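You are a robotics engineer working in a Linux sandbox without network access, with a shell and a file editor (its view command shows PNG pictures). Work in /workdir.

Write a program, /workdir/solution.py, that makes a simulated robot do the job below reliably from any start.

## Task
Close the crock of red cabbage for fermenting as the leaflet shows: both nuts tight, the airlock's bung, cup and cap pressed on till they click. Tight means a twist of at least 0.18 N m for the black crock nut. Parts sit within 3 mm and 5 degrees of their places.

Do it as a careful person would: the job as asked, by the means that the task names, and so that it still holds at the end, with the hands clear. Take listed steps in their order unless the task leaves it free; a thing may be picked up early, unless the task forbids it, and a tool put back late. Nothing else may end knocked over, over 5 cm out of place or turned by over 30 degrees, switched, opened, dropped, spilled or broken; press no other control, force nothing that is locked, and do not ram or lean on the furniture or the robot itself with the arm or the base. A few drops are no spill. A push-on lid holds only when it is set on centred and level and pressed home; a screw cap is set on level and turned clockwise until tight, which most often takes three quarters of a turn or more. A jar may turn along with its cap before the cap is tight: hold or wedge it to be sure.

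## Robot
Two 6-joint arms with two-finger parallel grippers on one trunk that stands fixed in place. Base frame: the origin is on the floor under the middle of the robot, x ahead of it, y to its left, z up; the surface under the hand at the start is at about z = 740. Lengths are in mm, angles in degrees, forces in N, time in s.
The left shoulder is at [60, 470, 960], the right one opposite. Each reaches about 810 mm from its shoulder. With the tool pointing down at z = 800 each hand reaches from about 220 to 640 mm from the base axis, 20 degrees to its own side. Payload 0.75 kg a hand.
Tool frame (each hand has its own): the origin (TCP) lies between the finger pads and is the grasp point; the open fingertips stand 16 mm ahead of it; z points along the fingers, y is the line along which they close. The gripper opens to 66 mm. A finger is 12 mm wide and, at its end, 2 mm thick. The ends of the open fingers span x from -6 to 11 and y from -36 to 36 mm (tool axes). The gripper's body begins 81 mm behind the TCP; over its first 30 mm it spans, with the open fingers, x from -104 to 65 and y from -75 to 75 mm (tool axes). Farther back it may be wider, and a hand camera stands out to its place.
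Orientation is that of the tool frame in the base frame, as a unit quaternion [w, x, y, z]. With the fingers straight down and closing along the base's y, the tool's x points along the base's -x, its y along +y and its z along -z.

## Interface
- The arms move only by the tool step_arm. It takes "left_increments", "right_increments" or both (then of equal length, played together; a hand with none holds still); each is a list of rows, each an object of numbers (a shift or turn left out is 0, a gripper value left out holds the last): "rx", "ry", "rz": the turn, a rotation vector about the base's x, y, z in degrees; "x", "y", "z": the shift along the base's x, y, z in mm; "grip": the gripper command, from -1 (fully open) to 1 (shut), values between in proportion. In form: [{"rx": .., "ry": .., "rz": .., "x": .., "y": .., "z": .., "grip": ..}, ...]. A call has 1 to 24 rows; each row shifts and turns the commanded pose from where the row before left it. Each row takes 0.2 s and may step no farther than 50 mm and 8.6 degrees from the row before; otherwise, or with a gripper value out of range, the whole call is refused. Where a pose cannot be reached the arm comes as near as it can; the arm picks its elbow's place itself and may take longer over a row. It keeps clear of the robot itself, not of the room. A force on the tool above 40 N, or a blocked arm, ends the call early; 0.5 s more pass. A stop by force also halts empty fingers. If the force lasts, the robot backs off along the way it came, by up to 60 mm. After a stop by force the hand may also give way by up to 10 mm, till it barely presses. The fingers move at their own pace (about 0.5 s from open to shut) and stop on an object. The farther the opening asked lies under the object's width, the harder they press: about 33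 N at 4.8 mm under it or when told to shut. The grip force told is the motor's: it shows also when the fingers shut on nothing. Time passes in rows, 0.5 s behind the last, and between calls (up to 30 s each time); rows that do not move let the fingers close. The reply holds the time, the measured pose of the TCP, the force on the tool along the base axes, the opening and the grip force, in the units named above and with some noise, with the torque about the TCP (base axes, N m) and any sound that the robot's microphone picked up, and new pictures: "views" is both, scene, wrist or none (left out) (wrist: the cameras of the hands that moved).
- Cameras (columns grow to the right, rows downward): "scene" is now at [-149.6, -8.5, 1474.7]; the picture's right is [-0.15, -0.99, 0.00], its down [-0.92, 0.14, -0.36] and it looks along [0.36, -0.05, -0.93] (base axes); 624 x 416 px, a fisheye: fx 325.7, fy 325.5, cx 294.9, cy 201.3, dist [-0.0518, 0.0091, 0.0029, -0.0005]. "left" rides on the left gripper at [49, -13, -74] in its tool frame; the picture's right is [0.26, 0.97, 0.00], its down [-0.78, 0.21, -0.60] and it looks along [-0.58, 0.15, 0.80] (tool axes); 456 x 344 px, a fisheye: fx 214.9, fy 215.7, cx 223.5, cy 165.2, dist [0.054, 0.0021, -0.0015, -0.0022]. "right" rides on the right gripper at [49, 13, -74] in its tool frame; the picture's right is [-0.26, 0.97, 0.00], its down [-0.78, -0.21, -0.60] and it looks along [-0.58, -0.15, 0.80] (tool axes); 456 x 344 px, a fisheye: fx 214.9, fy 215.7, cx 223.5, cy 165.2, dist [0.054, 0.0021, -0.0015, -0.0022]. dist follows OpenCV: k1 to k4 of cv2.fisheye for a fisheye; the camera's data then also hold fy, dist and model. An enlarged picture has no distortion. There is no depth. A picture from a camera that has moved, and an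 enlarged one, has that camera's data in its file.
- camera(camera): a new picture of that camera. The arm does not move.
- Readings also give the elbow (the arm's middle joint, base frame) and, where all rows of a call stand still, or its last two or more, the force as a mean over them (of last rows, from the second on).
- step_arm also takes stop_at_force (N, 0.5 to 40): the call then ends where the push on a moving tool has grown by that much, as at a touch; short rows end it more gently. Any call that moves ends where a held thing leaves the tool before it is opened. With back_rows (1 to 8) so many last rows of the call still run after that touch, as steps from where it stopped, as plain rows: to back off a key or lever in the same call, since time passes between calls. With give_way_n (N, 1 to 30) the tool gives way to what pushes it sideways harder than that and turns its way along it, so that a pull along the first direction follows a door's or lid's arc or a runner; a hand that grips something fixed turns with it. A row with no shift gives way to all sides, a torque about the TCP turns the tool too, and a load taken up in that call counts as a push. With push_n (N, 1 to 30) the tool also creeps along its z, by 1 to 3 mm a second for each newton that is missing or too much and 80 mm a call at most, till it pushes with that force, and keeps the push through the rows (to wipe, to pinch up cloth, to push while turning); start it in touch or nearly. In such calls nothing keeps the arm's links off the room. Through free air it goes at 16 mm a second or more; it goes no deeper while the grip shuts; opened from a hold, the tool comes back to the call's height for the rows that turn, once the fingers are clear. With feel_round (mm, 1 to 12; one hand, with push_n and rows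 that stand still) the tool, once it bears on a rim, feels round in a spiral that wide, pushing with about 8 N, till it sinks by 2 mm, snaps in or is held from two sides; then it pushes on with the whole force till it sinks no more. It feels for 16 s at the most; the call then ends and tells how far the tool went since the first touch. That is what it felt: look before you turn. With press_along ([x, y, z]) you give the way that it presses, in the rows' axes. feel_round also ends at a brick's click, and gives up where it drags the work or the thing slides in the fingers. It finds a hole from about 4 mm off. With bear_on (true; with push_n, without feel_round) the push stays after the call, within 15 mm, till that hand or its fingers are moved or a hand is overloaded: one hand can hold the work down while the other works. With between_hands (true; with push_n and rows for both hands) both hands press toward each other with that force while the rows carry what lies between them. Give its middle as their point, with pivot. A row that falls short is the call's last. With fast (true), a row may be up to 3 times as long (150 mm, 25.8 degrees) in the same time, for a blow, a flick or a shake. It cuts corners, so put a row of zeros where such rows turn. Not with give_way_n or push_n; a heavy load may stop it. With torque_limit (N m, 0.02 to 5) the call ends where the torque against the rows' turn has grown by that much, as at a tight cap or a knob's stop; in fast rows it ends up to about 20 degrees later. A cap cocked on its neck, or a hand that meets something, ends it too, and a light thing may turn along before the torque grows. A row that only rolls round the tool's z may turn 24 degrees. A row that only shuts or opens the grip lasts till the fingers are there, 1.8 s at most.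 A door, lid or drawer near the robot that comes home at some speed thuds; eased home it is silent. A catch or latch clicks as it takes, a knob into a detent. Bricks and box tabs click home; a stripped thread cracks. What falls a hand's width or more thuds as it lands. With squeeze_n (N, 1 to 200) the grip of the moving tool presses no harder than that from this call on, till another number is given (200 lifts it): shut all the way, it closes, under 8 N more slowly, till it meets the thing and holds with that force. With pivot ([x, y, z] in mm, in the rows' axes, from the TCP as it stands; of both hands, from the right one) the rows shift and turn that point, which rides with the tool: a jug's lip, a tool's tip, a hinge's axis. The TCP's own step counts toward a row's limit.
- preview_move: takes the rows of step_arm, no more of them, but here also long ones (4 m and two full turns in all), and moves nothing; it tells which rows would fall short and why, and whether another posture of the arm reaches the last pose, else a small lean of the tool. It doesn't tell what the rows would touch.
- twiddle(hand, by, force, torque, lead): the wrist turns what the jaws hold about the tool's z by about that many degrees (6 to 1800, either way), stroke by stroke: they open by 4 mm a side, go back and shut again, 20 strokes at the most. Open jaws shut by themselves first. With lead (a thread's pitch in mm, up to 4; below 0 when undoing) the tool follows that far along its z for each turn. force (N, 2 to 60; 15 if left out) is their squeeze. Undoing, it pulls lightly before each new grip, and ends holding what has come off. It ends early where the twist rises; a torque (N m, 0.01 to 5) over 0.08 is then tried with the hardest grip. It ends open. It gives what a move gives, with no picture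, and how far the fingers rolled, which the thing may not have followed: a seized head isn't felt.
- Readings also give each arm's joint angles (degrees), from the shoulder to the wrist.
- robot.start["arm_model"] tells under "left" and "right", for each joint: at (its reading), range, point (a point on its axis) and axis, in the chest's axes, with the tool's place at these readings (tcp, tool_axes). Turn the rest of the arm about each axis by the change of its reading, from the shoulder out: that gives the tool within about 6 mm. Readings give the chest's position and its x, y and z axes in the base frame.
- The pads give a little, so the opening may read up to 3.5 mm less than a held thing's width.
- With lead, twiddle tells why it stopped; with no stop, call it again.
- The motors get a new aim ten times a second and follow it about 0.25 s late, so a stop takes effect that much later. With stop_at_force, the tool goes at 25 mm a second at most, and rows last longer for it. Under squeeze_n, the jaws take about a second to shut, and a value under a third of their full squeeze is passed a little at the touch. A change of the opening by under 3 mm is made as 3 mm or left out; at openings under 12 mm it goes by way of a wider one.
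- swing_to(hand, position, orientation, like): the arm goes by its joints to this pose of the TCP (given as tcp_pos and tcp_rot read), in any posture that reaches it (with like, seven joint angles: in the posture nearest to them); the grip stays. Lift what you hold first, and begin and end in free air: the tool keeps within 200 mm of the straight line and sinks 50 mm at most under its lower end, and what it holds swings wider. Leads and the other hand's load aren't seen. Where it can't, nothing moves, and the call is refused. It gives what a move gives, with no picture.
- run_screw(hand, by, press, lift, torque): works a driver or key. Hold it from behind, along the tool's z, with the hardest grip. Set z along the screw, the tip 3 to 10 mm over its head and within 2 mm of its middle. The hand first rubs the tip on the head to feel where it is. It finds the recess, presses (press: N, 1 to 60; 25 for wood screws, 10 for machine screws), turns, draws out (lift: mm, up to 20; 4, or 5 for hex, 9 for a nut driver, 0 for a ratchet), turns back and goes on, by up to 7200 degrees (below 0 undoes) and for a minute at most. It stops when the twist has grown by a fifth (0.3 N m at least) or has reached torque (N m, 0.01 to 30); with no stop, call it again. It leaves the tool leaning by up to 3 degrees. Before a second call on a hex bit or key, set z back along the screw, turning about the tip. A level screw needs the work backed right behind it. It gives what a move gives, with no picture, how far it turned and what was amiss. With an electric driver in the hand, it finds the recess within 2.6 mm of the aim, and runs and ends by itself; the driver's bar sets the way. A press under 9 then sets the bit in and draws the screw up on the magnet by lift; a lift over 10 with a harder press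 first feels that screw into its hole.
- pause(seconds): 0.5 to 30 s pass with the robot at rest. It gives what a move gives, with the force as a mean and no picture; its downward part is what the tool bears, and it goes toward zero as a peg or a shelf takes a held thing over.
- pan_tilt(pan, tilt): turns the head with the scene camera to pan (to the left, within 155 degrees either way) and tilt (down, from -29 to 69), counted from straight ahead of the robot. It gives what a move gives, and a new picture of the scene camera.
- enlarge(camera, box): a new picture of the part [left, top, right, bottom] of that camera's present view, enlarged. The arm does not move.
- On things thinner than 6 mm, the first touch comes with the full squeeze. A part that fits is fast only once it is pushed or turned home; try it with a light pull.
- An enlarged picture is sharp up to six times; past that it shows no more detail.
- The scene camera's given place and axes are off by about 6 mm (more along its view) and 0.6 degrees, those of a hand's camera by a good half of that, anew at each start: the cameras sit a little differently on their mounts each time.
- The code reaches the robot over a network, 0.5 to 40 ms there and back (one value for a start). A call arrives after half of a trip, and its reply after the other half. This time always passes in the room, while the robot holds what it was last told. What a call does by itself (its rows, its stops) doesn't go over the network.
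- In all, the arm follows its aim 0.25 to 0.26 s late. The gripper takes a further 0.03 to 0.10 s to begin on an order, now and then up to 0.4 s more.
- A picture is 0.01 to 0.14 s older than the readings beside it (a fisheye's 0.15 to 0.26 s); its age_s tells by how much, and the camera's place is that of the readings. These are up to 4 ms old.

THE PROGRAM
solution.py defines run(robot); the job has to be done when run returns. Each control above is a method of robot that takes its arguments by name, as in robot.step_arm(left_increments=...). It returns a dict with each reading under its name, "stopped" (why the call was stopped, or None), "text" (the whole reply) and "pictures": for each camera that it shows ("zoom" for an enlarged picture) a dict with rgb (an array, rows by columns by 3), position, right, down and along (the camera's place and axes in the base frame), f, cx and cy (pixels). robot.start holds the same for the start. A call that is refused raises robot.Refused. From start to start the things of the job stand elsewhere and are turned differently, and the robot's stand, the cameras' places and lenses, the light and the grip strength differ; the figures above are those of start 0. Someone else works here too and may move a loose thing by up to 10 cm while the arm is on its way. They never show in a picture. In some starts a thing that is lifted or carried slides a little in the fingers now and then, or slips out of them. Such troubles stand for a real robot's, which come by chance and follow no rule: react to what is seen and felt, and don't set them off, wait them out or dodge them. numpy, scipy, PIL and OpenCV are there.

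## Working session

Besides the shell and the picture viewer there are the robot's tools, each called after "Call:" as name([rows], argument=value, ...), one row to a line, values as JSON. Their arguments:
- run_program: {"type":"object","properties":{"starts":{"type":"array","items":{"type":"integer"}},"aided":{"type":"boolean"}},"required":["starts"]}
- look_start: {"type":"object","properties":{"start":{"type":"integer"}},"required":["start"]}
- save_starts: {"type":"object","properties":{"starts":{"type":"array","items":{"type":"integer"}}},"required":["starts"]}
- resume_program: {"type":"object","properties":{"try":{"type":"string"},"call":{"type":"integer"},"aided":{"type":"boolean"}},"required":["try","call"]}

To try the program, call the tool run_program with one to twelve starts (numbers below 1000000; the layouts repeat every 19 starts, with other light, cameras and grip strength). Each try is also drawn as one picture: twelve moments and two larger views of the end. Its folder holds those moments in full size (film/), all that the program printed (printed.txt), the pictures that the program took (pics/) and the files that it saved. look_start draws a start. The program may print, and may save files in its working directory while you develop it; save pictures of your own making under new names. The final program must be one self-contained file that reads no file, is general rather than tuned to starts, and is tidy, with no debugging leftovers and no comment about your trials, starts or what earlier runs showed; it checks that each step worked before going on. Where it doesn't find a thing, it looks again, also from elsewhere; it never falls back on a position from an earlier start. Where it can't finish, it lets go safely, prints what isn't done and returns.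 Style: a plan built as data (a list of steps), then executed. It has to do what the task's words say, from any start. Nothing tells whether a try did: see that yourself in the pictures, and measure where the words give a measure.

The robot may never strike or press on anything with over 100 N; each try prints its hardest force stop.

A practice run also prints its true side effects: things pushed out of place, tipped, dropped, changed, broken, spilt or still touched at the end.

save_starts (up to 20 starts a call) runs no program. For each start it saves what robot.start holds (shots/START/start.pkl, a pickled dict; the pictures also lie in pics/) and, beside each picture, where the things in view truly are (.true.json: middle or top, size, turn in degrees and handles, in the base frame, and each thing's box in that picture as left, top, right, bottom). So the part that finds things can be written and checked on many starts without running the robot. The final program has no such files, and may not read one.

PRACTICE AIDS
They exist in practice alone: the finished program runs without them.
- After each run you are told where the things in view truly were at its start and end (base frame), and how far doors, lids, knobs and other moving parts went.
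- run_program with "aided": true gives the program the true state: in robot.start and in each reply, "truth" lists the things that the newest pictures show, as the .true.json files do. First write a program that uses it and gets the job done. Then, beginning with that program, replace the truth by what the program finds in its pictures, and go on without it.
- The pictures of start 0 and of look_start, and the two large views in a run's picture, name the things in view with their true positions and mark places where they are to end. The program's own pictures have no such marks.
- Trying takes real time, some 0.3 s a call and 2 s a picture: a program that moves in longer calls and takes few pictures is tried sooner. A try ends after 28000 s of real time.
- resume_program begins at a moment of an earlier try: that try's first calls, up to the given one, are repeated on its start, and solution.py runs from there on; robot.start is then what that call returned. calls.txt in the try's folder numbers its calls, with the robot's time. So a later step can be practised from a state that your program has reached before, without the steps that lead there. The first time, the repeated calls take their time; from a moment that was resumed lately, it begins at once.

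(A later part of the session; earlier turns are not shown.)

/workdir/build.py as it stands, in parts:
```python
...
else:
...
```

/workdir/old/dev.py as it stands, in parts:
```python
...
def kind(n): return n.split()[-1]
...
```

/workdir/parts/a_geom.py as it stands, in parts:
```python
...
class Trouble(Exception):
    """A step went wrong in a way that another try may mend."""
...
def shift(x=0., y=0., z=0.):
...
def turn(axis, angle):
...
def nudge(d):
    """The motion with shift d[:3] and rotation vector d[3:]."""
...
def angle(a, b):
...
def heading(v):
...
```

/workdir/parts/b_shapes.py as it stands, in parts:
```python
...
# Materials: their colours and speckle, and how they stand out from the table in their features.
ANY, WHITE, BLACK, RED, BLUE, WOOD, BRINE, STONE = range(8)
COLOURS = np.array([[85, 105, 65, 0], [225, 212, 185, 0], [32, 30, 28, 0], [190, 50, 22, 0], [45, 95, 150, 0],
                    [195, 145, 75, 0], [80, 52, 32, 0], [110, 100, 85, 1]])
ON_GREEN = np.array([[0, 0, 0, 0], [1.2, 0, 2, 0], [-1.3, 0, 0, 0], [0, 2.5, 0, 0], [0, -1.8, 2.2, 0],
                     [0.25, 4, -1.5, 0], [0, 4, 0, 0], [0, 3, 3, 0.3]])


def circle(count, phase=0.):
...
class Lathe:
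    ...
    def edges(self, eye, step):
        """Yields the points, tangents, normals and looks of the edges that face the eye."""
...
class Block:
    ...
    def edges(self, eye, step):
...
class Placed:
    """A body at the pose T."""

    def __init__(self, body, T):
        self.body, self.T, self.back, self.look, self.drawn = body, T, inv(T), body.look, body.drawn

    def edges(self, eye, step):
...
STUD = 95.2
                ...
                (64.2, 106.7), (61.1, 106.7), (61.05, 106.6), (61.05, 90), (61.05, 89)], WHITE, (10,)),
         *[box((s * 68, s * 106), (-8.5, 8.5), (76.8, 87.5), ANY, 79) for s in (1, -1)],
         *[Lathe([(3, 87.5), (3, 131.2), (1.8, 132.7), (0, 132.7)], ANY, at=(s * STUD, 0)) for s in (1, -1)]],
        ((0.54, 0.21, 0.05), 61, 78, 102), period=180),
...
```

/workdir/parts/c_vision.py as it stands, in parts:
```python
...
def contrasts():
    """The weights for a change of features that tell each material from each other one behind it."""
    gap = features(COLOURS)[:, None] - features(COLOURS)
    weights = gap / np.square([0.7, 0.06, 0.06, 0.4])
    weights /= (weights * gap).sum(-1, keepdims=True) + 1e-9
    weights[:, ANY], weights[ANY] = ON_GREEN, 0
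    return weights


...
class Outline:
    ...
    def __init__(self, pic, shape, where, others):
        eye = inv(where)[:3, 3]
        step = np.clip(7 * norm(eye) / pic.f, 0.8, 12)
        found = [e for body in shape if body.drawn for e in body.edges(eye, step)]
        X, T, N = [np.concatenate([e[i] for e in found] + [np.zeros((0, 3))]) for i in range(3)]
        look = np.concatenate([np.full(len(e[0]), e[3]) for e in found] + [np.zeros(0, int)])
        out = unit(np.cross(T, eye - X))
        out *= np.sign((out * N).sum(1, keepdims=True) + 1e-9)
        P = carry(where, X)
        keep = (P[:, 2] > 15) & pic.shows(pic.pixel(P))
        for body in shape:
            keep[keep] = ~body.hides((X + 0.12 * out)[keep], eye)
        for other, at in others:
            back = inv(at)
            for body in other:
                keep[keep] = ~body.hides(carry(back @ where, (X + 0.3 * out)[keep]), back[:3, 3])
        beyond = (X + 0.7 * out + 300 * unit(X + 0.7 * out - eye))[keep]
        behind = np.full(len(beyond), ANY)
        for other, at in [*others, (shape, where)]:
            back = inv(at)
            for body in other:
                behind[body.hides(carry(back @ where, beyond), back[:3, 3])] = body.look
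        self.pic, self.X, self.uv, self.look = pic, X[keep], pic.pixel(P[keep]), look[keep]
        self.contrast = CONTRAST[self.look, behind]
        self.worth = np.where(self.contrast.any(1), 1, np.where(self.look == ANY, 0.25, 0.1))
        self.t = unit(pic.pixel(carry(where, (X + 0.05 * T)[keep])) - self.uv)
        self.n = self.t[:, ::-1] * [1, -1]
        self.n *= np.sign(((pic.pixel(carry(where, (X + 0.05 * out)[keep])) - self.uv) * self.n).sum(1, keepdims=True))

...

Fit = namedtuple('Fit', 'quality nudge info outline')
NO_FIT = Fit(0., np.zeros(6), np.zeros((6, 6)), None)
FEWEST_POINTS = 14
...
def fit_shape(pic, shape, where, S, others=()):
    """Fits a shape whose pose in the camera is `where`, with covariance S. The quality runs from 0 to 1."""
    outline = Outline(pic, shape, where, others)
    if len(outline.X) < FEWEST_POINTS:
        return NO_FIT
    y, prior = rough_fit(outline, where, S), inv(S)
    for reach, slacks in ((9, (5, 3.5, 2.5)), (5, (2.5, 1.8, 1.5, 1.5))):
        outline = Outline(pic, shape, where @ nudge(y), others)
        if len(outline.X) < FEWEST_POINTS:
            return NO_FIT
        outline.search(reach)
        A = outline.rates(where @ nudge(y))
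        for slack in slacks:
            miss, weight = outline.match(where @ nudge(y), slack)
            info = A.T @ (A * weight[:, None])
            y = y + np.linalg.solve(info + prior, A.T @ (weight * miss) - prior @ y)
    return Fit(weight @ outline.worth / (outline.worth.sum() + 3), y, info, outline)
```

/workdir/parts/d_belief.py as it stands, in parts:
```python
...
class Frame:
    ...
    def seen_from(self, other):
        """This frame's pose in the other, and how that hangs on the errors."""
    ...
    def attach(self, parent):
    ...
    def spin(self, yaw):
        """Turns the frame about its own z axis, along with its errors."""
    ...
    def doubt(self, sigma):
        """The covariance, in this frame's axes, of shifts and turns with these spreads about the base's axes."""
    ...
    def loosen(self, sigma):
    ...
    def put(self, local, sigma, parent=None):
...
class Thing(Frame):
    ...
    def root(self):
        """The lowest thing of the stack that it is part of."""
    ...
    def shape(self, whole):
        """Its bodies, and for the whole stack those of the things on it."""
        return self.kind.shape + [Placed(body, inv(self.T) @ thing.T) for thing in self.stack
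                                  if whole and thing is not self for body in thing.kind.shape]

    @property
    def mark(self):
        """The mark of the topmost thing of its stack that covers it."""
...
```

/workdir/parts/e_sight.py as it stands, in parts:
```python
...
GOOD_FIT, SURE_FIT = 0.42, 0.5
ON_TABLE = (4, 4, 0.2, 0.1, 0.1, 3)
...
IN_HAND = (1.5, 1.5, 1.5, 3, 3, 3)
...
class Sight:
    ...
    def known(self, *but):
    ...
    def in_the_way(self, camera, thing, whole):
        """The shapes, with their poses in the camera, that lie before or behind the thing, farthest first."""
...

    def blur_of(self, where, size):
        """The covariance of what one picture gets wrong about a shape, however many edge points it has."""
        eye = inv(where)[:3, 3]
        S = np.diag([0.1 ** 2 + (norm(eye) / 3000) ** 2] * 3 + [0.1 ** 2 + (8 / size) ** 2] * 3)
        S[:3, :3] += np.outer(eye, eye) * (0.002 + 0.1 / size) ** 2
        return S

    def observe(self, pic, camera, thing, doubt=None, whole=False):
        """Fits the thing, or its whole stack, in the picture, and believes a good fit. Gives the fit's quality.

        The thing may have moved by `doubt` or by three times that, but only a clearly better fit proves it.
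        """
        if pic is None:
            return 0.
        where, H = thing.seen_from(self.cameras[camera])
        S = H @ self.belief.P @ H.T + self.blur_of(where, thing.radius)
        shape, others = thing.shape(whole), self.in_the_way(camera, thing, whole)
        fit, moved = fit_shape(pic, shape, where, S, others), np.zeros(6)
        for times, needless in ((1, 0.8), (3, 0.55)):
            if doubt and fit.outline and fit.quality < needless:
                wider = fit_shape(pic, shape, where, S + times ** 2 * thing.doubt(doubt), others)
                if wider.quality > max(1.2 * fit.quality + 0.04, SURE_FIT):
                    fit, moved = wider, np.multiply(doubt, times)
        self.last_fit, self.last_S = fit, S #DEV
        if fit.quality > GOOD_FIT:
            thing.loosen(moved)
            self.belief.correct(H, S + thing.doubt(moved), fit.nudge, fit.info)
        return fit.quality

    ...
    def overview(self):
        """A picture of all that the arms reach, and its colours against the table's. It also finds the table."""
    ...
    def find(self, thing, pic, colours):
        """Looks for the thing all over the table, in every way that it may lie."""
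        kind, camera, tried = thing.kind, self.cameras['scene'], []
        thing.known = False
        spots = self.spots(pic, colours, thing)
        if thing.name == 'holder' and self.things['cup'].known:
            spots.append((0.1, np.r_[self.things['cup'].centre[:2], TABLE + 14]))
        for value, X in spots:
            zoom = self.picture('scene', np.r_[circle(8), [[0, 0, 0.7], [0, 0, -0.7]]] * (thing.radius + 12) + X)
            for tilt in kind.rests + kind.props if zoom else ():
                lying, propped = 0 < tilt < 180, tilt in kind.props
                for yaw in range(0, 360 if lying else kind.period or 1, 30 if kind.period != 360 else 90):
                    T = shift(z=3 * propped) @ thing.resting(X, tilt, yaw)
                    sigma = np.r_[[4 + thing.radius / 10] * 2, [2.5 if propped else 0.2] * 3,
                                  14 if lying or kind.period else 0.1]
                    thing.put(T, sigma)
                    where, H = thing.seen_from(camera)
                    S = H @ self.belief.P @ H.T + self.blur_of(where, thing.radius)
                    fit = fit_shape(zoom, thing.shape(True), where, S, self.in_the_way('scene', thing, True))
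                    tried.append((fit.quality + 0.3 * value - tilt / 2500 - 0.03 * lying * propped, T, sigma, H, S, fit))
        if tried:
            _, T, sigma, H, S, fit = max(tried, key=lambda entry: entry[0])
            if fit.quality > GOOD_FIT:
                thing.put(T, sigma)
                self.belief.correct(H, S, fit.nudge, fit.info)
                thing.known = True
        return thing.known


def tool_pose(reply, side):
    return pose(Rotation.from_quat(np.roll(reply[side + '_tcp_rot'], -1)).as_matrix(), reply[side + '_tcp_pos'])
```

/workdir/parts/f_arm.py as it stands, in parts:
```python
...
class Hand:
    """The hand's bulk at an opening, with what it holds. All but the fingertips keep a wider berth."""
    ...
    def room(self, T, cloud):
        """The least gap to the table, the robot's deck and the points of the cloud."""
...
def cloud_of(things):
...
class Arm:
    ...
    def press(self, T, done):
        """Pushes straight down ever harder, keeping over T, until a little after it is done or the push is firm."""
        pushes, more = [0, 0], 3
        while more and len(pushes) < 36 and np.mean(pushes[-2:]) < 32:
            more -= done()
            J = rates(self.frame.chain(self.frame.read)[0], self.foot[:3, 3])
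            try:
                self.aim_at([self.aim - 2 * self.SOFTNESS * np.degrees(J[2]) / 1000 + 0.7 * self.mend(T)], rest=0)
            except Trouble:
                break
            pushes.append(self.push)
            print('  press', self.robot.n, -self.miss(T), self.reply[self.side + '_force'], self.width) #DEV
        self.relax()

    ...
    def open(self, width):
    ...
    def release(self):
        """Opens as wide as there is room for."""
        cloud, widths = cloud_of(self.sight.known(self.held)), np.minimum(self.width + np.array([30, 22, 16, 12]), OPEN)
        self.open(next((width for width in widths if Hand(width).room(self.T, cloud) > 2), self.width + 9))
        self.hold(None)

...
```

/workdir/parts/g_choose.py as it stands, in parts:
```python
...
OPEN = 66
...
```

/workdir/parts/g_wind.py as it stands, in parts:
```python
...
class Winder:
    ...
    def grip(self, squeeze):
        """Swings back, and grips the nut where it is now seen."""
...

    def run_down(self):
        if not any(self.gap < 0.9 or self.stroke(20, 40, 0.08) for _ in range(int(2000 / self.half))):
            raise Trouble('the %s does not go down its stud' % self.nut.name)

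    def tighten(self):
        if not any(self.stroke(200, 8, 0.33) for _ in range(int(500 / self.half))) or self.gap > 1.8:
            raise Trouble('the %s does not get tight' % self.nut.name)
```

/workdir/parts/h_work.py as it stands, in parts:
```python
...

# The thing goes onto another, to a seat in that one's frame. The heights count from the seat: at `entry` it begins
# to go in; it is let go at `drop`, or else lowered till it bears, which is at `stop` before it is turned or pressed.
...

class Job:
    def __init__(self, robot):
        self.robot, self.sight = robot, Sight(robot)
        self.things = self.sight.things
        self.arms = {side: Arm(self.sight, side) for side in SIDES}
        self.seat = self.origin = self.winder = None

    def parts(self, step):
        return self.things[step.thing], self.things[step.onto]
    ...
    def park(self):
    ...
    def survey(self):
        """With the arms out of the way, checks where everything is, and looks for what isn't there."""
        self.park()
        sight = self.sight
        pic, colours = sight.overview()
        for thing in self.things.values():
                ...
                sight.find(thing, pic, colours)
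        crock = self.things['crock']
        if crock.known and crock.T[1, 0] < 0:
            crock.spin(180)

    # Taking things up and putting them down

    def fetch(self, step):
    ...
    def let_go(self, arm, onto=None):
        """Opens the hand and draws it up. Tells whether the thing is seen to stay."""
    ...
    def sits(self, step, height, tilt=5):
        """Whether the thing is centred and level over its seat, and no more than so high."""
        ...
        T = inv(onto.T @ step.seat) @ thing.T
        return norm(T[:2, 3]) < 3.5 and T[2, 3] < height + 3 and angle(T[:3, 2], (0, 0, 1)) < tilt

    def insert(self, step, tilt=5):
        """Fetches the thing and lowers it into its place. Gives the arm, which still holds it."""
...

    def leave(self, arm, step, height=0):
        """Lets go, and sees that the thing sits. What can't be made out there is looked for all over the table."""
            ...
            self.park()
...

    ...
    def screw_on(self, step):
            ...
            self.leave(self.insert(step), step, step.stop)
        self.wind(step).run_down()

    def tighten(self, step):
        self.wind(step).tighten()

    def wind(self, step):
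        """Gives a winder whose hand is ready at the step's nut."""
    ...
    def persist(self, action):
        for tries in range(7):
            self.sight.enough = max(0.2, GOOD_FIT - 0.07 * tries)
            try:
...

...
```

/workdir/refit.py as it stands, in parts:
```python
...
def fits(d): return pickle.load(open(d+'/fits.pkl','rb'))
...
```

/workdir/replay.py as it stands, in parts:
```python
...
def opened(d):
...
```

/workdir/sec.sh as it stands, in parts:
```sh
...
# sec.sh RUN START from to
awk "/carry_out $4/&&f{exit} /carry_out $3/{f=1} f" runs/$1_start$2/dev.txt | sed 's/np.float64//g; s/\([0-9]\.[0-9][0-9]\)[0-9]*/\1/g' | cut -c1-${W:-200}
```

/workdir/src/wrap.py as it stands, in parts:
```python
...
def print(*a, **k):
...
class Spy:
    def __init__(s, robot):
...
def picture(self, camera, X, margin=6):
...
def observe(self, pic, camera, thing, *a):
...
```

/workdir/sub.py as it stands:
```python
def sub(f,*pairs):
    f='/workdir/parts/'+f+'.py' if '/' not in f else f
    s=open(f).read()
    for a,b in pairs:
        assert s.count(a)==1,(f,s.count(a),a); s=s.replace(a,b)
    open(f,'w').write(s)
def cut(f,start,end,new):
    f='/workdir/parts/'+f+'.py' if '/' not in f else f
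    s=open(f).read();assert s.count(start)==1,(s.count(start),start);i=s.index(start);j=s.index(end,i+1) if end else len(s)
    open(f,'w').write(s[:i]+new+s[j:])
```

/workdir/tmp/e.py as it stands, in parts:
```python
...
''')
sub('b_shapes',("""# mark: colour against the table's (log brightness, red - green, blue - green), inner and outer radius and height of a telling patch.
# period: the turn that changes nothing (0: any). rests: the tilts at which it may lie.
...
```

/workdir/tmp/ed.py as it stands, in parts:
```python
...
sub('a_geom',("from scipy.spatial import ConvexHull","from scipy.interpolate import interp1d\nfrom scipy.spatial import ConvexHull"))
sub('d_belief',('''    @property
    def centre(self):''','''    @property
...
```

```bash
cd /workdir && cp -r parts old/parts_ctx9a && cat py dev.py && time ./py tmp/y1.py
```

```text
#!/bin/bash
PYTHONPATH=$PYTHONPATH:/workdir OMP_NUM_THREADS=1 OPENBLAS_NUM_THREADS=1 exec python3 "$@"
import sys,pickle,glob,json,time
sys.path.insert(0,'/workdir')
exec(''.join(open(f).read() for f in sorted(glob.glob('/workdir/parts/*.py'))))
from mont import mont
np.set_printoptions(precision=2,suppress=True,linewidth=170)
def draw(pic,fits,up=1):
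    im=cv2.resize(pic.rgb.astype(np.uint8),None,fx=up,fy=up,interpolation=cv2.INTER_CUBIC)
    for f,where in fits:
        o=f.outline
        if o is None: continue
        w=o.match(where,1.5)[1]
        for p,k in zip((pic.pixel(carry(where,o.X))+.5)*up-.5,w): cv2.circle(im,(int(p[0]*16),int(p[1]*16)),16,(0,255,255) if k>.3 else (255,0,255),-1,cv2.LINE_AA,4)
    return im
def truth_things(W,truth):
    nuts=['left nut','right nut'];out={}
    for t in sorted(truth,key=lambda t:-t['centre'][1]):
        k=t['name'].split()[-1]
        if k=='nut': k=nuts.pop(0)
        if k in W.things: out[k]=t
    return out
035_start0 -0.4 0.74; 035_start1 -0.1 0.71; 035_start11 0.5 0.79; 035_start4 0.6 0.70; 035_start6 0.5 0.80; 035_start7 0.2 0.80; 035_start8 -1.0 0.78; 035_start9 74.7 0.73; 037_start0 -0.5 0.74; 037_start10 -0.5 0.80; 037_start12 0.2 0.67; 037_start2 -0.1 0.73; 037_start4 0.5 0.70; 037_start6 0.5 0.81; 037_start7 0.2 0.79; 037_start9 0.0 0.75; 
real	0m31.709s
user	0m30.263s
sys	0m2.232s
```

View /workdir/tmp/m.png

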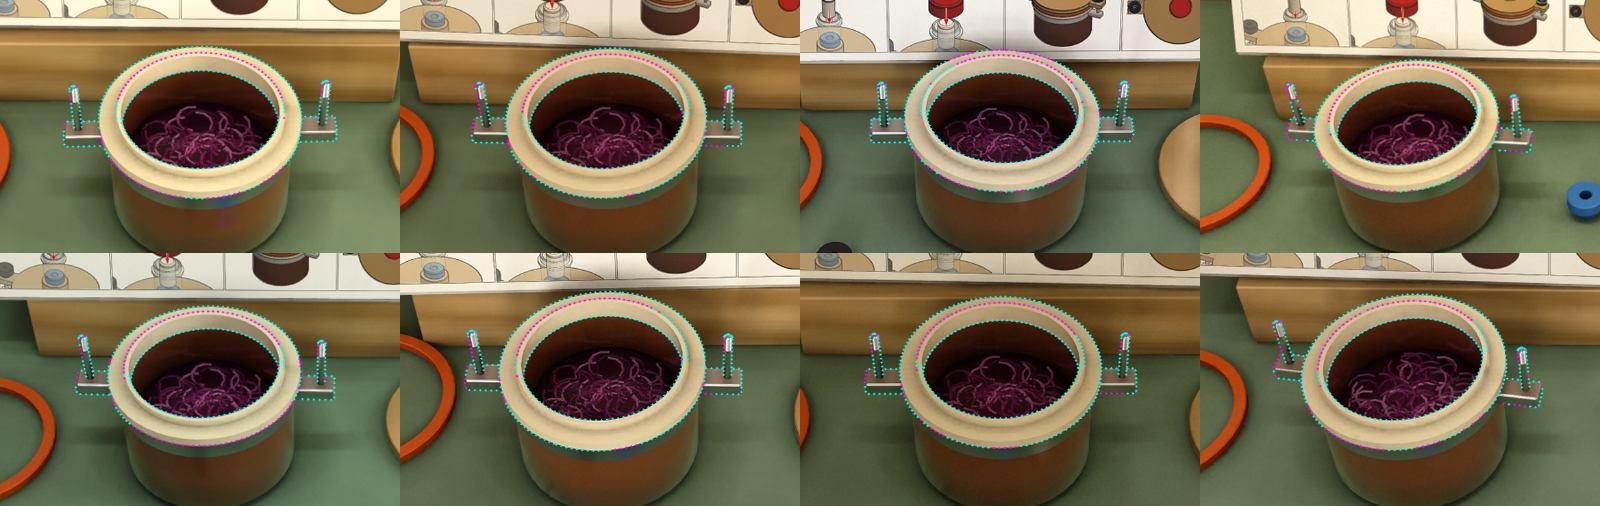

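```bash
cd /workdir && for s in 0 10 12; do grep -E "press [0-9]|snap|carry_out (bung|cup|cap)|tamp" runs/037_start$s/dev.txt | sed 's/np.float64//g' | cut -c1-150; done | head -120
```

```text
gripped press 16.8 33.0
>> 1058 carry_out bung
  press 1119 [ 0.45 -0.06  8.1  -0.17 -0.51 -0.07] [-3.2, 4.5, -1.3] 32.2
  press 1120 [ 0.54 -0.13  8.32 -0.3  -0.46  0.01] [3.3, -3.6, 4.9] 32.2
  press 1121 [ 0.45 -0.08  8.24 -0.36 -0.3   0.01] [-1.5, 2.1, 4.0] 32.2
  press 1122 [ 0.39  0.12  7.94 -0.33 -0.19 -0.  ] [-1.2, 4.1, 5.6] 32.2
  press 1123 [ 0.42  0.41  7.73 -0.32 -0.05  0.12] [-1.7, 2.7, 6.2] 32.2
  press 1124 [ 0.42  0.44  7.4  -0.09 -0.27 -0.06] [3.6, 0.1, 10.8] 32.2
  press 1125 [ 0.16  0.29  6.22 -0.16 -0.13 -0.09] [8.9, -8.7, 12.4] 32.2
  press 1126 [ 0.2   0.35  5.14 -0.24  0.   -0.12] [5.5, -4.0, 14.6] 32.2
  press 1127 [ 0.26  0.4   4.7  -0.21 -0.08  0.17] [7.9, -6.4, 16.6] 32.2
  press 1128 [ 0.36  0.3   4.2  -0.21 -0.08  0.17] [14.7, -14.3, 20.3] 32.2
  press 1129 [ 0.24  0.45  4.08 -0.03  0.09  0.17] [3.0, 1.2, 16.6] 32.2
   [1130 step_arm] heard: snap
  press 1130 [0.12 0.7  1.44 0.27 0.11 0.01] [13.4, -11.2, 22.8] 32.2
  press 1131 [ 0.22  0.54  1.26  0.16  0.14 -0.02] [16.3, -14.0, 30.0] 32.2
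>> 1139 carry_out cup
  press 1201 [ 1.71  0.94  1.78  0.68 -0.62  0.06] [2.5, 3.0, 3.3] 41.6
  press 1202 [ 0.55  0.37  1.51  0.19 -0.37  0.62] [1.4, -1.1, 6.1] 41.6
  press 1203 [ 0.13 -0.17  1.2   0.59  0.01 -0.05] [0.6, -1.0, 8.2] 41.6
  press 1204 [-0.09 -0.41  1.11  0.59  0.06 -0.33] [-0.2, -2.3, 9.0] 41.6
  press 1205 [-0.73 -0.79  0.51  0.13 -0.03 -0.19] [-0.6, -2.8, 12.8] 41.6
  press 1206 [-0.84 -0.86  0.19  0.16  0.09 -0.03] [1.3, 1.3, 14.0] 41.3
  press 1207 [-0.55 -0.8   0.12  0.23 -0.01 -0.13] [-0.3, -0.2, 15.4] 41.3
  press 1208 [-0.42 -0.67  0.04  0.39 -0.03 -0.16] [-3.9, -5.4, 18.1] 41.3
   [1209 step_arm] heard: snap
  press 1209 [ 0.1  -0.49 -0.56  0.48  0.05 -0.13] [1.3, -0.6, 19.6] 41.3
  press 1210 [ 0.15 -0.41 -0.56  0.44 -0.01 -0.  ] [-0.5, -3.4, 22.4] 41.3
  press 1211 [ 0.03 -0.63 -0.6   0.33  0.24 -0.17] [-2.6, -7.2, 22.0] 41.3
  press 1212 [ 0.1  -0.05 -0.83  0.69  0.08 -0.52] [4.6, 3.5, 29.0] 41.3
>> 1295 carry_out cap
  press 1364 [ 0.9  -0.13  1.34  1.54 -1.42  0.05] [7.9, 8.2, 6.5] 44.8
  press 1365 [ 0.58 -0.6   1.32  1.38 -1.33 -0.01] [5.5, 5.0, 5.6] 44.8
   [1366 step_arm] heard: snap
  press 1366 [-0.83 -0.8   0.3   1.13 -1.04 -0.05] [0.7, 0.0, 6.3] 44.8
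  press 1367 [-0.98 -0.89  0.29  0.93 -1.13 -0.12] [3.2, 3.7, 10.1] 44.8
  press 1368 [-0.95 -0.67  0.3   0.98 -1.23 -0.14] [7.6, 8.9, 15.0] 44.8
  press 1369 [-0.92 -0.6   0.31  1.13 -1.32 -0.07] [0.5, 0.2, 13.4] 44.8
gripped press 16.6 33.2
>> 1254 carry_out bung
  press 1312 [ 0.53 -0.49  5.11 -0.84 -0.97  0.11] [9.0, -6.3, 9.4] 32.0
  press 1313 [ 0.43 -0.39  5.21 -0.84 -0.97  0.11] [-4.4, 2.4, 1.9] 32.0
  press 1314 [ 0.33 -0.39  5.21 -0.84 -0.97  0.11] [0.8, -1.0, 5.5] 32.0
  press 1315 [ 0.28 -0.25  5.29 -0.79 -0.87  0.1 ] [-0.9, 0.8, 7.0] 32.0
  press 1316 [ 0.25 -0.24  5.31 -0.74 -1.02  0.12] [3.0, -2.8, 9.5] 32.0
  press 1317 [ 0.26 -0.13  5.21 -0.72 -1.03  0.02] [11.0, -9.0, 14.7] 32.0
  press 1318 [ 0.26 -0.03  4.91 -0.72 -1.03  0.02] [12.3, -10.5, 16.6] 32.0
  press 1319 [ 0.08 -0.01  4.87 -0.5  -0.87 -0.07] [-0.2, -0.6, 13.1] 32.0
   [1320 step_arm] heard: snap
  press 1320 [-0.21  0.54  0.93 -0.4  -0.67 -0.09] [5.2, -5.9, 14.4] 32.0
  press 1321 [-0.21  0.54  0.93 -0.4  -0.67 -0.09] [9.1, -8.0, 18.3] 32.0
  press 1322 [-0.21  0.54  0.93 -0.4  -0.67 -0.09] [10.8, -9.6, 22.5] 32.0
  press 1323 [-0.21  0.54  0.93 -0.4  -0.67 -0.09] [-2.4, 1.1, 20.2] 32.0
>> 1329 carry_out cup
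  press 1435 [ 0.88 -1.99  2.   -0.86 -0.04  0.58] [-2.3, 1.9, 4.7] 39.2
  press 1436 [ 0.76 -1.8   1.98 -0.57 -0.21  0.29] [-1.3, -0.7, 7.3] 39.2
  press 1437 [ 0.19 -0.54  1.93 -0.05 -0.28 -0.01] [-0.4, -1.4, 8.3] 39.2
  press 1438 [ 0.07 -0.56  1.92  0.06 -0.42 -0.22] [12.5, -8.0, 13.3] 39.2
  press 1439 [-0.12 -0.25  1.82  0.06 -0.42 -0.22] [5.0, -3.7, 13.6] 39.2
  press 1440 [-0.22 -0.04  1.72  0.06 -0.42 -0.22] [1.3, -2.4, 15.6] 39.2
   [1441 step_arm] heard: snap
  press 1441 [-0.36  0.42  0.99  0.15 -0.39 -0.39] [10.9, -10.8, 18.5] 39.0
  press 1442 [-0.2   0.48  1.    0.08 -0.47 -0.37] [13.2, -11.3, 23.6] 39.0
  press 1443 [-0.64  0.52  0.88  0.12 -0.08  0.01] [-0.5, -2.1, 20.2] 39.0
  press 1444 [-0.8   0.56  0.78  0.01  0.01  0.06] [-1.8, -1.5, 19.7] 39.0
>> 1532 carry_out cap
  press 1631 [-0.1   0.05  1.28 -0.86 -0.88  0.3 ] [12.4, -9.5, 7.3] 45.2
  press 1632 [-0.2   0.25  1.28 -0.86 -0.88  0.3 ] [11.5, -8.6, 9.4] 45.2
  press 1633 [-0.35  0.42  1.18 -0.62 -1.05  0.1 ] [3.4, -3.3, 8.0] 45.2
   [1634 step_arm] heard: snap
  press 1634 [-0.35  0.22  1.18 -0.6  -1.06  0.01] [7.9, -7.6, 10.1] 45.2
  press 1635 [-0.65  0.12  0.86 -0.64 -1.07 -0.26] [2.2, -3.0, 12.3] 45.2
  press 1636 [-0.77  0.15  0.86 -0.52 -1.01 -0.15] [6.6, -6.0, 15.7] 45.2
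  press 1637 [-0.74  0.26  0.88 -0.47 -1.13 -0.06] [9.7, -7.8, 19.6] 45.2
gripped press 16.6 33.5
gripped press 16.6 32.8
>> 1701 carry_out bung
  press 1760 [ 0.39  0.65  7.29  0.71 -0.5  -0.05] [6.7, 5.8, 5.3] 32.2
  press 1761 [ 0.18  0.38  7.31  0.38 -0.64 -0.05] [-1.5, 0.0, 0.3] 32.2
  press 1762 [ 0.28  0.38  7.11  0.38 -0.64 -0.05] [8.6, 8.6, 8.6] 32.2
  press 1763 [ 0.23  0.36  7.09  0.37 -0.53 -0.14] [-2.6, 0.3, 4.9] 32.2
  press 1764 [ 0.28  0.16  6.86  0.04 -0.39 -0.13] [-0.1, 1.4, 8.9] 32.2
  press 1765 [ 0.19  0.32  6.42  0.13 -0.27  0.2 ] [11.6, 9.7, 12.7] 32.2
  press 1766 [ 0.23  0.15  6.14  0.18 -0.36  0.19] [16.8, 13.3, 15.1] 32.2
  press 1767 [ 0.18  0.02  5.92  0.13 -0.26  0.2 ] [15.3, 13.1, 16.7] 32.2
  press 1768 [ 0.27 -0.07  5.73  0.17 -0.25  0.1 ] [12.8, 10.4, 17.7] 32.2
  press 1769 [ 0.06 -0.26  5.23  0.17 -0.25  0.11] [18.2, 15.8, 22.2] 32.2
   [1770 step_arm] heard: snap
  press 1770 [-0.85 -1.28  1.78 -0.02  0.11  0.18] [19.3, 16.2, 23.7] 32.0
  press 1771 [-0.85 -1.36  1.78  0.02  0.12  0.08] [16.0, 12.9, 25.2] 32.0
  press 1772 [-0.72 -1.42  1.69 -0.08  0.08  0.05] [4.4, 3.1, 23.5] 32.0
  press 1773 [-0.73 -1.42  1.59 -0.08  0.08  0.05] [3.0, 2.6, 24.9] 32.0
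>> 1779 tamp right bung
  press 1798 [ 0.47  0.54  1.74  0.4  -0.38 -0.04] [-3.3, -3.0, 13.9] 0.0
  press 1799 [ 0.36  0.34  1.85  0.44 -0.48 -0.04] [-3.7, -2.2, 10.6] 0.0
  press 1800 [ 0.28  0.22  1.74  0.17 -0.39  0.29] [-2.2, -1.4, 14.8] 0.0
>> 1802 carry_out cup
  press 1869 [ 0.65  0.66  2.75 -0.38 -0.27 -0.01] [3.3, 1.9, 4.0] 39.3
  press 1870 [ 0.42  0.54  2.5   0.01  0.14 -0.1 ] [5.3, 5.1, 7.5] 39.3
  press 1871 [-0.04 -0.29  2.4  -0.13  0.21 -0.12] [-0.9, -0.9, 8.4] 39.3
  press 1872 [-0.   -0.27  2.31  0.01  0.14 -0.09] [-0.2, -0.1, 8.7] 39.3
  press 1873 [-0.32 -0.77  2.11 -0.23  0.17 -0.15] [5.3, 2.7, 16.7] 39.3
  press 1874 [-0.32 -0.77  2.01 -0.23  0.17 -0.15] [3.2, 2.2, 17.3] 39.3
   [1875 step_arm] heard: snap
  press 1875 [-0.7  -0.66  1.21 -0.11  0.26 -0.25] [-2.7, -3.0, 13.8] 39.3
  press 1876 [-0.71 -0.93  1.19 -0.28  0.43 -0.26] [-5.9, -4.6, 16.4] 39.3
  press 1877 [-0.61 -0.93  1.09 -0.28  0.43 -0.26] [-0.8, -2.3, 22.5] 39.3
  press 1878 [-0.51 -0.93  0.99 -0.28  0.43 -0.26] [2.8, 0.8, 25.3] 39.3
>> 1954 carry_out cap
   [2015 step_arm] heard: snap
  press 2022 [ 0.78  0.57  1.44  0.71 -0.48 -0.35] [-1.3, -0.3, 5.7] 44.6
  press 2023 [ 0.7   0.42  1.53  0.53 -0.56 -0.19] [5.8, 4.4, 7.6] 44.6
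  press 2024 [ 0.7   0.32  1.53  0.53 -0.56 -0.19] [4.7, 3.5, 10.4] 44.6
>> 2031 tamp right cap
  press 2046 [ 1.03  0.05  2.32  1.16 -1.11 -0.06] [3.7, 2.0, 12.4] 0.0
  press 2047 [ 0.55 -0.28  2.12  0.9  -0.98  0.13] [7.7, 4.9, 16.9] 0.0
  press 2048 [-0.13 -1.    2.03  0.73 -0.73 -0.07] [1.8, 2.6, 17.8] 0.0
```

```bash
cd /workdir && cat > tmp/e1.py <<'EOF'
from sub import *
sub('b_shapes',
 ("ANY, WHITE, BLACK, RED, BLUE, WOOD, BRINE, STONE = range(8)","ANY, STEEL, WHITE, BLACK, RED, BLUE, WOOD, BRINE, STONE = range(9)"),
 ("""COLOURS = np.array([[85, 105, 65, 0], [225, 212, 185, 0], [32, 30, 28, 0], [190, 50, 22, 0], [45, 95, 150, 0],
                    [195, 145, 75, 0], [80, 52, 32, 0], [110, 100, 85, 1]])
ON_GREEN = np.array([[0, 0, 0, 0], [1.2, 0, 2, 0], [-1.3, 0, 0, 0], [0, 2.5, 0, 0], [0, -1.8, 2.2, 0],
                     [0.25, 4, -1.5, 0], [0, 4, 0, 0], [0, 3, 3, 0.3]])
""","""COLOURS = np.array([[85, 105, 65, 0], [85, 105, 65, 0], [225, 212, 185, 0], [32, 30, 28, 0], [190, 50, 22, 0],
                    [45, 95, 150, 0], [195, 145, 75, 0], [80, 52, 32, 0], [110, 100, 85, 1]])
ON_GREEN = np.array([[0, 0, 0, 0], [0, 0, 0, 0], [1.2, 0, 2, 0], [-1.3, 0, 0, 0], [0, 2.5, 0, 0],
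                     [0, -1.8, 2.2, 0], [0.25, 4, -1.5, 0], [0, 4, 0, 0], [0, 3, 3, 0.3]])
"""),
 ("(76.8, 87.5), ANY, 79)","(76.8, 87.5), STEEL, 79)"),
 ("(0, 132.7)], ANY, at=","(0, 132.7)], STEEL, at="),
 ("""    def __init__(self, body, T):
        self.body, self.T, self.back, self.look, self.drawn = body, T, inv(T), body.look, body.drawn
""","""    def __init__(self, body, T, drawn):
        self.body, self.T, self.back, self.look, self.drawn = body, T, inv(T), body.look, body.drawn and drawn
"""),
)
sub('c_vision',
 ("    weights[:, ANY], weights[ANY] = ON_GREEN, 0\n","    weights[:, [ANY, STEEL]], weights[[ANY, STEEL]] = ON_GREEN[:, None], 0\n"),
 ("np.where(self.contrast.any(1), 1, np.where(self.look == ANY, 0.25, 0.1))","np.where(self.contrast.any(1) | (self.look == STEEL), 1, np.where(self.look == ANY, 0.25, 0.1))"),
 ("""Fit = namedtuple('Fit', 'quality nudge info outline')
NO_FIT = Fit(0., np.zeros(6)""","""Fit = namedtuple('Fit', 'quality support nudge info outline')
NO_FIT = Fit(0., 0., np.zeros(6)"""),
 ("    return Fit(weight @ outline.worth / (outline.worth.sum() + 3), y, info, outline)\n","    support = weight @ outline.worth\n    return Fit(support / (outline.worth.sum() + 3), support, y, info, outline)\n"),
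)
sub('d_belief',
 ("""        \"\"\"Its bodies, and for the whole stack those of the things on it.\"\"\"
        return self.kind.shape + [Placed(body, inv(self.T) @ thing.T) for thing in self.stack
                                  if whole and thing is not self for body in thing.kind.shape]
""","""        \"\"\"Its bodies, and for the whole stack those of the things on it. What lies deep inside has no edges.\"\"\"
        return self.kind.shape + [Placed(body, T, T[2, 3] > self.kind.mark[3] - 20) for thing in self.stack
                                  if whole and thing is not self
                                  for T in [inv(self.T) @ thing.T] for body in thing.kind.shape]
"""))
sub('e_sight',
 ("""        where, H = thing.seen_from(self.cameras[camera])
        S = H @ self.belief.P @ H.T + self.blur_of(where, thing.radius)
        shape, others = thing.shape(whole), self.in_the_way(camera, thing, whole)
""","""        where, H, S = self.sighting(camera, thing)
        shape, others = thing.shape(whole), self.in_the_way(camera, thing, whole)
"""),
 ("""    def blur_of(self, where, size):
        \"\"\"The covariance of what one picture gets wrong about a shape, however many edge points it has.\"\"\"
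        eye = inv(where)[:3, 3]
        S = np.diag([0.1 ** 2 + (norm(eye) / 3000) ** 2] * 3 + [0.1 ** 2 + (8 / size) ** 2] * 3)
        S[:3, :3] += np.outer(eye, eye) * (0.002 + 0.1 / size) ** 2
        return S
""","""    def sighting(self, camera, thing):
        \"\"\"The thing's pose in the camera, its Jacobian, and its covariance with what any one picture gets wrong.\"\"\"
        where, H = thing.seen_from(self.cameras[camera])
        eye, size = inv(where)[:3, 3], thing.radius
        blur = np.diag([0.1 ** 2 + (norm(eye) / 3000) ** 2] * 3 + [0.1 ** 2 + (8 / size) ** 2] * 3)
        blur[:3, :3] += np.outer(eye, eye) * (0.002 + 0.1 / size) ** 2
        return where, H, H @ self.belief.P @ H.T + blur
"""),
 ("if wider.quality > max(1.2 * fit.quality + 0.04, SURE_FIT):","if wider.quality > max(1.2 * fit.quality + 0.04, SURE_FIT) and wider.support > 1.15 * fit.support + 3:"),
 ("""                    where, H = thing.seen_from(camera)
                    S = H @ self.belief.P @ H.T + self.blur_of(where, thing.radius)
""","""                    where, H, S = self.sighting('scene', thing)
"""),
 ("kind, camera, tried = thing.kind, self.cameras['scene'], []","kind, tried = thing.kind, []"),
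 ("""        return thing.known

""","""        return thing.known

    def find_turn(self, pic, thing):
        \"\"\"Tries the stack in every turn about its axis: lugs are small, and a wrong turn fits nearly as well.\"\"\"
        where, _, S = self.sighting('scene', thing)
        S += thing.doubt((1, 1, 0, 0, 0, 5))
        shape, others = thing.shape(True), self.in_the_way('scene', thing, True)
        yaws = np.arange(0, thing.kind.period, 10)
        gains = [fit_shape(pic, shape, where @ turn('z', yaw), S, others).quality + 0.03 * (yaw == 0) for yaw in yaws]
        print('  turns', np.array(gains)) #DEV
        if np.argmax(gains):
            thing.spin(yaws[np.argmax(gains)])
            thing.loosen((1, 1, 0, 0, 0, 5))

    def inspect(self, root):
        \"\"\"Looks closely at a stack from the head, at the whole and at each thing. Gives each thing's quality.\"\"\"
        pic = self.picture('scene', cloud_of(root.stack), 12)
        if pic and self.things['lid'].parent is not root:
            self.find_turn(pic, root)
        self.observe(pic, 'scene', root, ON_TABLE, True)
        return {thing: self.observe(pic, 'scene', thing) for thing in root.stack}

"""),
)
sub('f_arm',
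 ("""        pushes, more = [0, 0], 3
        while more and len(pushes) < 36 and np.mean(pushes[-2:]) < 32:
            more -= done()
""","""        pushes, more = [0, 0], 3
        while more and len(pushes) < 36 and np.mean(pushes[-2:]) < 32:
            if done() and norm(self.reply[self.side + '_force']) > 27:
                break
            more -= done()
"""),
 ("""        \"\"\"Opens as wide as there is room for.\"\"\"
        cloud, widths = cloud_of(self.sight.known(self.held)), np.minimum(self.width + np.array([30, 22, 16, 12]), OPEN)
        self.open(next((width for width in widths if Hand(width).room(self.T, cloud) > 2), self.width + 9))
""","""        \"\"\"Opens as wide as there is room for; on the wall of a ring, only a little.\"\"\"
        cloud, widths = cloud_of(self.sight.known(self.held)), np.minimum(self.width + np.array([30, 22, 16, 12]), OPEN)
        if self.held and self.held.kind.grip.offset:
            self.open(self.held.kind.grip.width + 5.5)
        else:
            self.open(next((width for width in widths if Hand(width).room(self.T, cloud) > 2), self.width + 9))
"""))
sub('g_wind',
 ("""    def run_down(self):
        if not any(self.gap < 0.9 or""","""    def run_down(self, gap):
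        if not any(self.gap < gap or"""),
 ("""    def tighten(self):
""","""    def tighten(self):
        self.run_down(1.3)
"""))
cut('h_work',"# The thing goes onto another","class Job","""# The thing goes onto another, to a seat in that one's frame, where it has some play. The heights count from the seat:
# at `entry` it begins to go in; it is let go at `drop`, or else lowered till it bears, which is at `stop` before it is
# turned or pressed. A nut is first run down to `gap` only: alone, it would lever the lid up on the other side.
Step = namedtuple('Step', 'action thing onto seat entry drop stop gap play', defaults=(0, 0, 0, 0, 0.4))
LEFT_STUD, RIGHT_STUD = shift(STUD, 0, 118.8), shift(-STUD, 0, 118.8)
PLAN = [
    Step('lay', 'press', 'crock', shift(z=55), entry=52, play=2),
    Step('lay', 'weight', 'press', shift(z=5.07), entry=37, drop=11, play=1),
    Step('lay', 'gasket', 'crock', shift(z=100.1), entry=7, drop=7, play=1.3),
    Step('lay', 'lid', 'crock', shift(z=108.8), entry=23.9),
    Step('screw_on', 'left nut', 'crock', LEFT_STUD, entry=13.9, stop=6.5, gap=3.5),
    Step('screw_on', 'right nut', 'crock', RIGHT_STUD, entry=13.9, stop=6.5, gap=1.5),
    Step('tighten', 'left nut', 'crock', LEFT_STUD),
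    Step('tighten', 'right nut', 'crock', RIGHT_STUD),
    Step('tighten', 'left nut', 'crock', LEFT_STUD),
    Step('press_home', 'bung', 'lid', shift(z=15.4), entry=13.1, stop=8),
    Step('press_home', 'cup', 'bung', shift(z=8), entry=16, stop=6),
    Step('lay', 'float', 'cup', shift(z=28), entry=34, drop=13, play=1),
    Step('press_home', 'cap', 'cup', shift(z=52), entry=10, stop=3),
]


""")
sub('h_work',
 ("""        crock = self.things['crock']
        if crock.known and crock.T[1, 0] < 0:
            crock.spin(180)
""","""        crock = self.things['crock']
        if crock.known:
            sight.inspect(crock)
            if crock.T[1, 0] < 0:
                crock.spin(180)
"""),
 ("""        return norm(T[:2, 3]) < 3.5 and T[2, 3] < height + 3 and angle(T[:3, 2], (0, 0, 1)) < tilt
""","""        turned = thing.kind.period and abs(T[1, 0]) > 0.07
        return norm(T[:2, 3]) < 3.5 and T[2, 3] < height + 3 and angle(T[:3, 2], (0, 0, 1)) < tilt and not turned
"""),
 ("self.wind(step).run_down()","self.wind(step).run_down(step.gap)"),
 ("self.sight.enough = max(0.2, GOOD_FIT - 0.07 * tries)","self.sight.enough = max(0.15, 0.3 - 0.05 * tries)"),
)
cut('h_work',"    def leave(self","    def tighten","""    def leave(self, arm, step):
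        \"\"\"Lets go, and sees that the thing sits. In doubt it looks again from the head, there and all over the table.\"\"\"
        thing, onto = self.parts(step)
        seat = shift(z=step.stop) @ self.seat
        if not (self.let_go(arm, onto) and self.sits(step, step.stop)):
            self.park()
            thing.put(seat, (3, 3, 3, 3, 3, 3), onto)
            if self.sight.inspect(onto.root)[thing] < GOOD_FIT and not self.sight.find(thing, *self.sight.overview()):
                thing.put(seat, IN_HAND, onto)
                thing.known = True
            if not self.sits(step, step.stop):
                thing.attach(None)
                raise Trouble('the %s does not sit in its place' % thing.name)
        thing.put(seat, (step.play, step.play, 0.3, 0.3, 0.3, 0.3), onto)
        onto.root.loosen((1, 1, 0, 0, 0, 2))

    # The actions of the plan

    def lay(self, step):
        self.leave(self.insert(step), step)

    def screw_on(self, step):
        thing, onto = self.parts(step)
        if thing.parent is not onto:
            self.lay(step)
        self.wind(step).run_down(step.gap)

""")
EOF
./py tmp/e1.py && grep -n "Placed\|blur_of" parts/*.py src/wrap.py refit.py | head -20; grep -h "laid .* nut" runs/03[567]_start*/dev.txt
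```

```text
parts/b_shapes.py:117:class Placed:
parts/d_belief.py:154:        return self.kind.shape + [Placed(body, T, T[2, 3] > self.kind.mark[3] - 20) for thing in self.stack
src/wrap.py:39:    if isinstance(o, (Lathe, Block, Placed, Picture)): return {'__c': type(o).__name__, **{k: plain(v.astype(np.uint8) if k == 'rgb' else {} if k == 'slopes' else v) for k, v in o.__dict__.items() if k not in ('shown', 'pixels')}}
laid left nut [ 95.11  -0.92 124.75  -0.16   0.17 -79.88] [np.float64(0.6181362044429768), np.float64(0.5491421184723246)]
laid right nut [ -95.19   -0.37  125.45    0.49   -0.04 -140.06] [np.float64(0.6293438590631731), np.float64(0.6303341911058733)]
laid left nut [  94.46   -0.3   124.15   -0.61    0.63 -120.14] [np.float64(0.6144503877778539), np.float64(0.5235215414263473)]
laid right nut [-94.72  -0.51 126.15  -0.06   0.2    0.27] [np.float64(0.5608788517972165), np.float64(0.6002410439121425)]
laid left nut [ 94.63   0.96 126.51  -0.27  -0.05 -40.01] [np.float64(0.5638256211668362), np.float64(0.7148983783815542)]
laid right nut [-94.91  -1.09 126.16  -0.43  -0.51 -89.88] [np.float64(0.5915461328660633), np.float64(0.5753772661066803)]
laid left nut [  94.72   -0.73  125.91    0.78    0.04 -100.02] [np.float64(0.5797195185882685), np.float64(0.5623922536243836)]
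laid right nut [360.87 168.6  740.62  -0.05   0.12   0.14] [np.float64(0.6394934977050083), np.float64(0.522817444824615)]
laid right nut [ -97.37   -1.4   127.97   -0.61   -0.33 -159.82] [np.float64(0.027470838102870692), np.float64(0.015345895296321733)]
laid left nut [ 96.29  -1.67 121.96  -0.21  -0.49 -49.87] [np.float64(0.5322991230539357), np.float64(0.36940528756841395)]
laid right nut [-95.74  -2.48 120.31  -0.2    0.06 119.65] [np.float64(0.628917312523185), np.float64(0.5428013001020012)]
laid left nut [ 95.6   -0.58 127.21  -1.23  -0.43 -79.83] [np.float64(0.0766014587400029), np.float64(0.03132371251772056)]
```

```bash
cd /workdir && cat > tmp/y1.py <<'EOF'
from replay import *
ims=[]
for d in sorted(glob.glob('runs/03[57]_*')):
    R,W,TT=opened(d);pic,col=W.overview()
    for k in('leaflet','crock'): W.find(W.things[k],pic,col)
    th=W.things['crock'];e=(heading(th.T[:2,0])-TT['crock']['yaw']+90)%180-90
    z=W.picture('scene',np.r_[circle(8), [[0, 0, 0.7], [0, 0, -0.7]]] * (th.radius + 12)+th.centre+[0,0,36])
    th.spin(47);t=time.time();W.find_turn(z,th);t=time.time()-t
    q=W.observe(z,'scene',th)
    print(d[5:],'%.1f -> %.1f %.2f t=%.1f'%(e,(heading(th.T[:2,0])-TT['crock']['yaw']+90)%180-90,q,t),flush=True)
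EOF
./py tmp/y1.py
```

```text
  turns [0.61 0.56 0.55 0.54 0.53 0.54 0.56 0.56 0.57 0.56 0.55 0.53 0.71 0.71 0.71 0.71 0.55 0.54]
035_start0 -0.4 -> -0.4 0.71 t=1.3
  turns [0.56 0.55 0.54 0.53 0.53 0.5  0.52 0.54 0.53 0.55 0.54 0.53 0.68 0.68 0.68 0.54 0.52 0.52]
035_start1 -0.1 -> -0.1 0.68 t=1.1
  turns [0.61 0.56 0.58 0.58 0.58 0.6  0.58 0.57 0.59 0.59 0.56 0.57 0.76 0.76 0.76 0.58 0.56 0.55]
035_start11 0.5 -> 0.5 0.76 t=1.1
  turns [0.55 0.51 0.52 0.52 0.52 0.5  0.51 0.51 0.51 0.51 0.53 0.54 0.67 0.67 0.67 0.51 0.49 0.5 ]
035_start4 0.6 -> 0.6 0.68 t=1.0
  turns [0.64 0.61 0.59 0.6  0.6  0.57 0.6  0.6  0.61 0.58 0.6  0.77 0.76 0.76 0.76 0.59 0.59 0.59]
035_start6 0.4 -> -16.1 0.59 t=1.1
  turns [0.66 0.63 0.57 0.58 0.57 0.57 0.59 0.58 0.62 0.58 0.59 0.63 0.75 0.75 0.75 0.61 0.59 0.57]
035_start7 0.2 -> 0.2 0.76 t=1.1
  turns [0.61 0.6  0.58 0.58 0.57 0.56 0.56 0.56 0.58 0.58 0.57 0.58 0.74 0.74 0.74 0.74 0.58 0.57]
035_start8 -1.0 -> -1.0 0.74 t=1.2
  turns [0.57 0.54 0.58 0.59 0.55 0.53 0.53 0.54 0.53 0.56 0.56 0.58 0.7  0.7  0.7  0.7  0.52 0.53]
035_start9 -0.0 -> 0.0 0.70 t=1.1
  turns [0.61 0.56 0.54 0.53 0.53 0.54 0.55 0.56 0.57 0.56 0.55 0.56 0.71 0.71 0.71 0.71 0.54 0.54]
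037_start0 -0.5 -> -0.5 0.71 t=1.0
  turns [0.62 0.59 0.59 0.58 0.58 0.58 0.58 0.58 0.59 0.58 0.57 0.6  0.74 0.74 0.74 0.74 0.57 0.57]
037_start10 -0.5 -> -0.4 0.76 t=1.1
  turns [0.51 0.49 0.52 0.51 0.52 0.5  0.51 0.5  0.5  0.49 0.47 0.48 0.68 0.68 0.68 0.5  0.49 0.47]
037_start12 0.2 -> 0.1 0.68 t=1.0
  turns [0.57 0.57 0.55 0.55 0.54 0.54 0.54 0.54 0.52 0.52 0.54 0.54 0.67 0.67 0.67 0.67 0.52 0.53]
037_start2 -0.1 -> -0.1 0.69 t=0.8
  turns [0.54 0.51 0.52 0.52 0.51 0.49 0.5  0.51 0.5  0.52 0.52 0.54 0.67 0.67 0.67 0.49 0.49 0.5 ]
037_start4 0.5 -> 0.6 0.68 t=0.8
  turns [0.64 0.61 0.59 0.59 0.59 0.6  0.61 0.62 0.62 0.62 0.61 0.61 0.76 0.77 0.76 0.62 0.59 0.59]
037_start6 0.5 -> 0.5 0.77 t=0.8
  turns [0.65 0.62 0.57 0.58 0.58 0.57 0.58 0.58 0.62 0.58 0.58 0.62 0.75 0.75 0.75 0.6  0.57 0.56]
037_start7 0.2 -> 0.2 0.76 t=0.8
  turns [0.57 0.55 0.57 0.59 0.55 0.54 0.54 0.55 0.55 0.56 0.57 0.58 0.71 0.71 0.71 0.7  0.54 0.53]
037_start9 -0.1 -> -0.0 0.71 t=0.9
```

```bash
cd /workdir && cat > tmp/e2.py <<'EOF'
from sub import *
cut('e_sight',"        yaws = np.arange(0, thing.kind.period, 10)","    def inspect","""        fits = {yaw: fit_shape(pic, shape, where @ turn('z', yaw), S, others) for yaw in range(-90, 90, 15)}
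        yaw = max(fits, key=lambda yaw: fits[yaw].quality + 0.03 * (yaw == 0))
        if fits[yaw].quality > GOOD_FIT and abs(yaw + fits[yaw].nudge[5]) > 4:
            print('  TURNED', yaw + fits[yaw].nudge[5], np.array([fit.quality for fit in fits.values()])) #DEV
            thing.spin(yaw + fits[yaw].nudge[5])
            thing.loosen((1, 1, 0, 0, 0, 3))

""")
EOF
./py tmp/e2.py && ./py tmp/y1.py | grep -v TURNED | tr '\n' ';' ; python3 build.py v=1
```

```text
035_start0 -0.4 -> -0.4 0.71 t=0.8;035_start1 -0.1 -> -0.1 0.69 t=0.7;035_start11 0.5 -> 0.5 0.77 t=0.7;035_start4 0.6 -> 0.6 0.68 t=0.7;035_start6 0.4 -> 0.5 0.76 t=0.8;035_start7 0.2 -> 0.3 0.76 t=0.6;035_start8 -1.0 -> -1.0 0.74 t=0.7;035_start9 -0.0 -> -0.0 0.70 t=0.6;037_start0 -0.5 -> -0.5 0.71 t=0.7;037_start10 -0.5 -> -0.4 0.76 t=0.6;037_start12 0.2 -> 0.1 0.68 t=0.6;037_start2 -0.1 -> -0.0 0.69 t=0.6;037_start4 0.5 -> 0.6 0.68 t=0.6;037_start6 0.5 -> 0.6 0.77 t=0.6;037_start7 0.2 -> 0.2 0.76 t=0.6;037_start9 -0.1 -> -0.0 0.71 t=0.6;1937 lines
```

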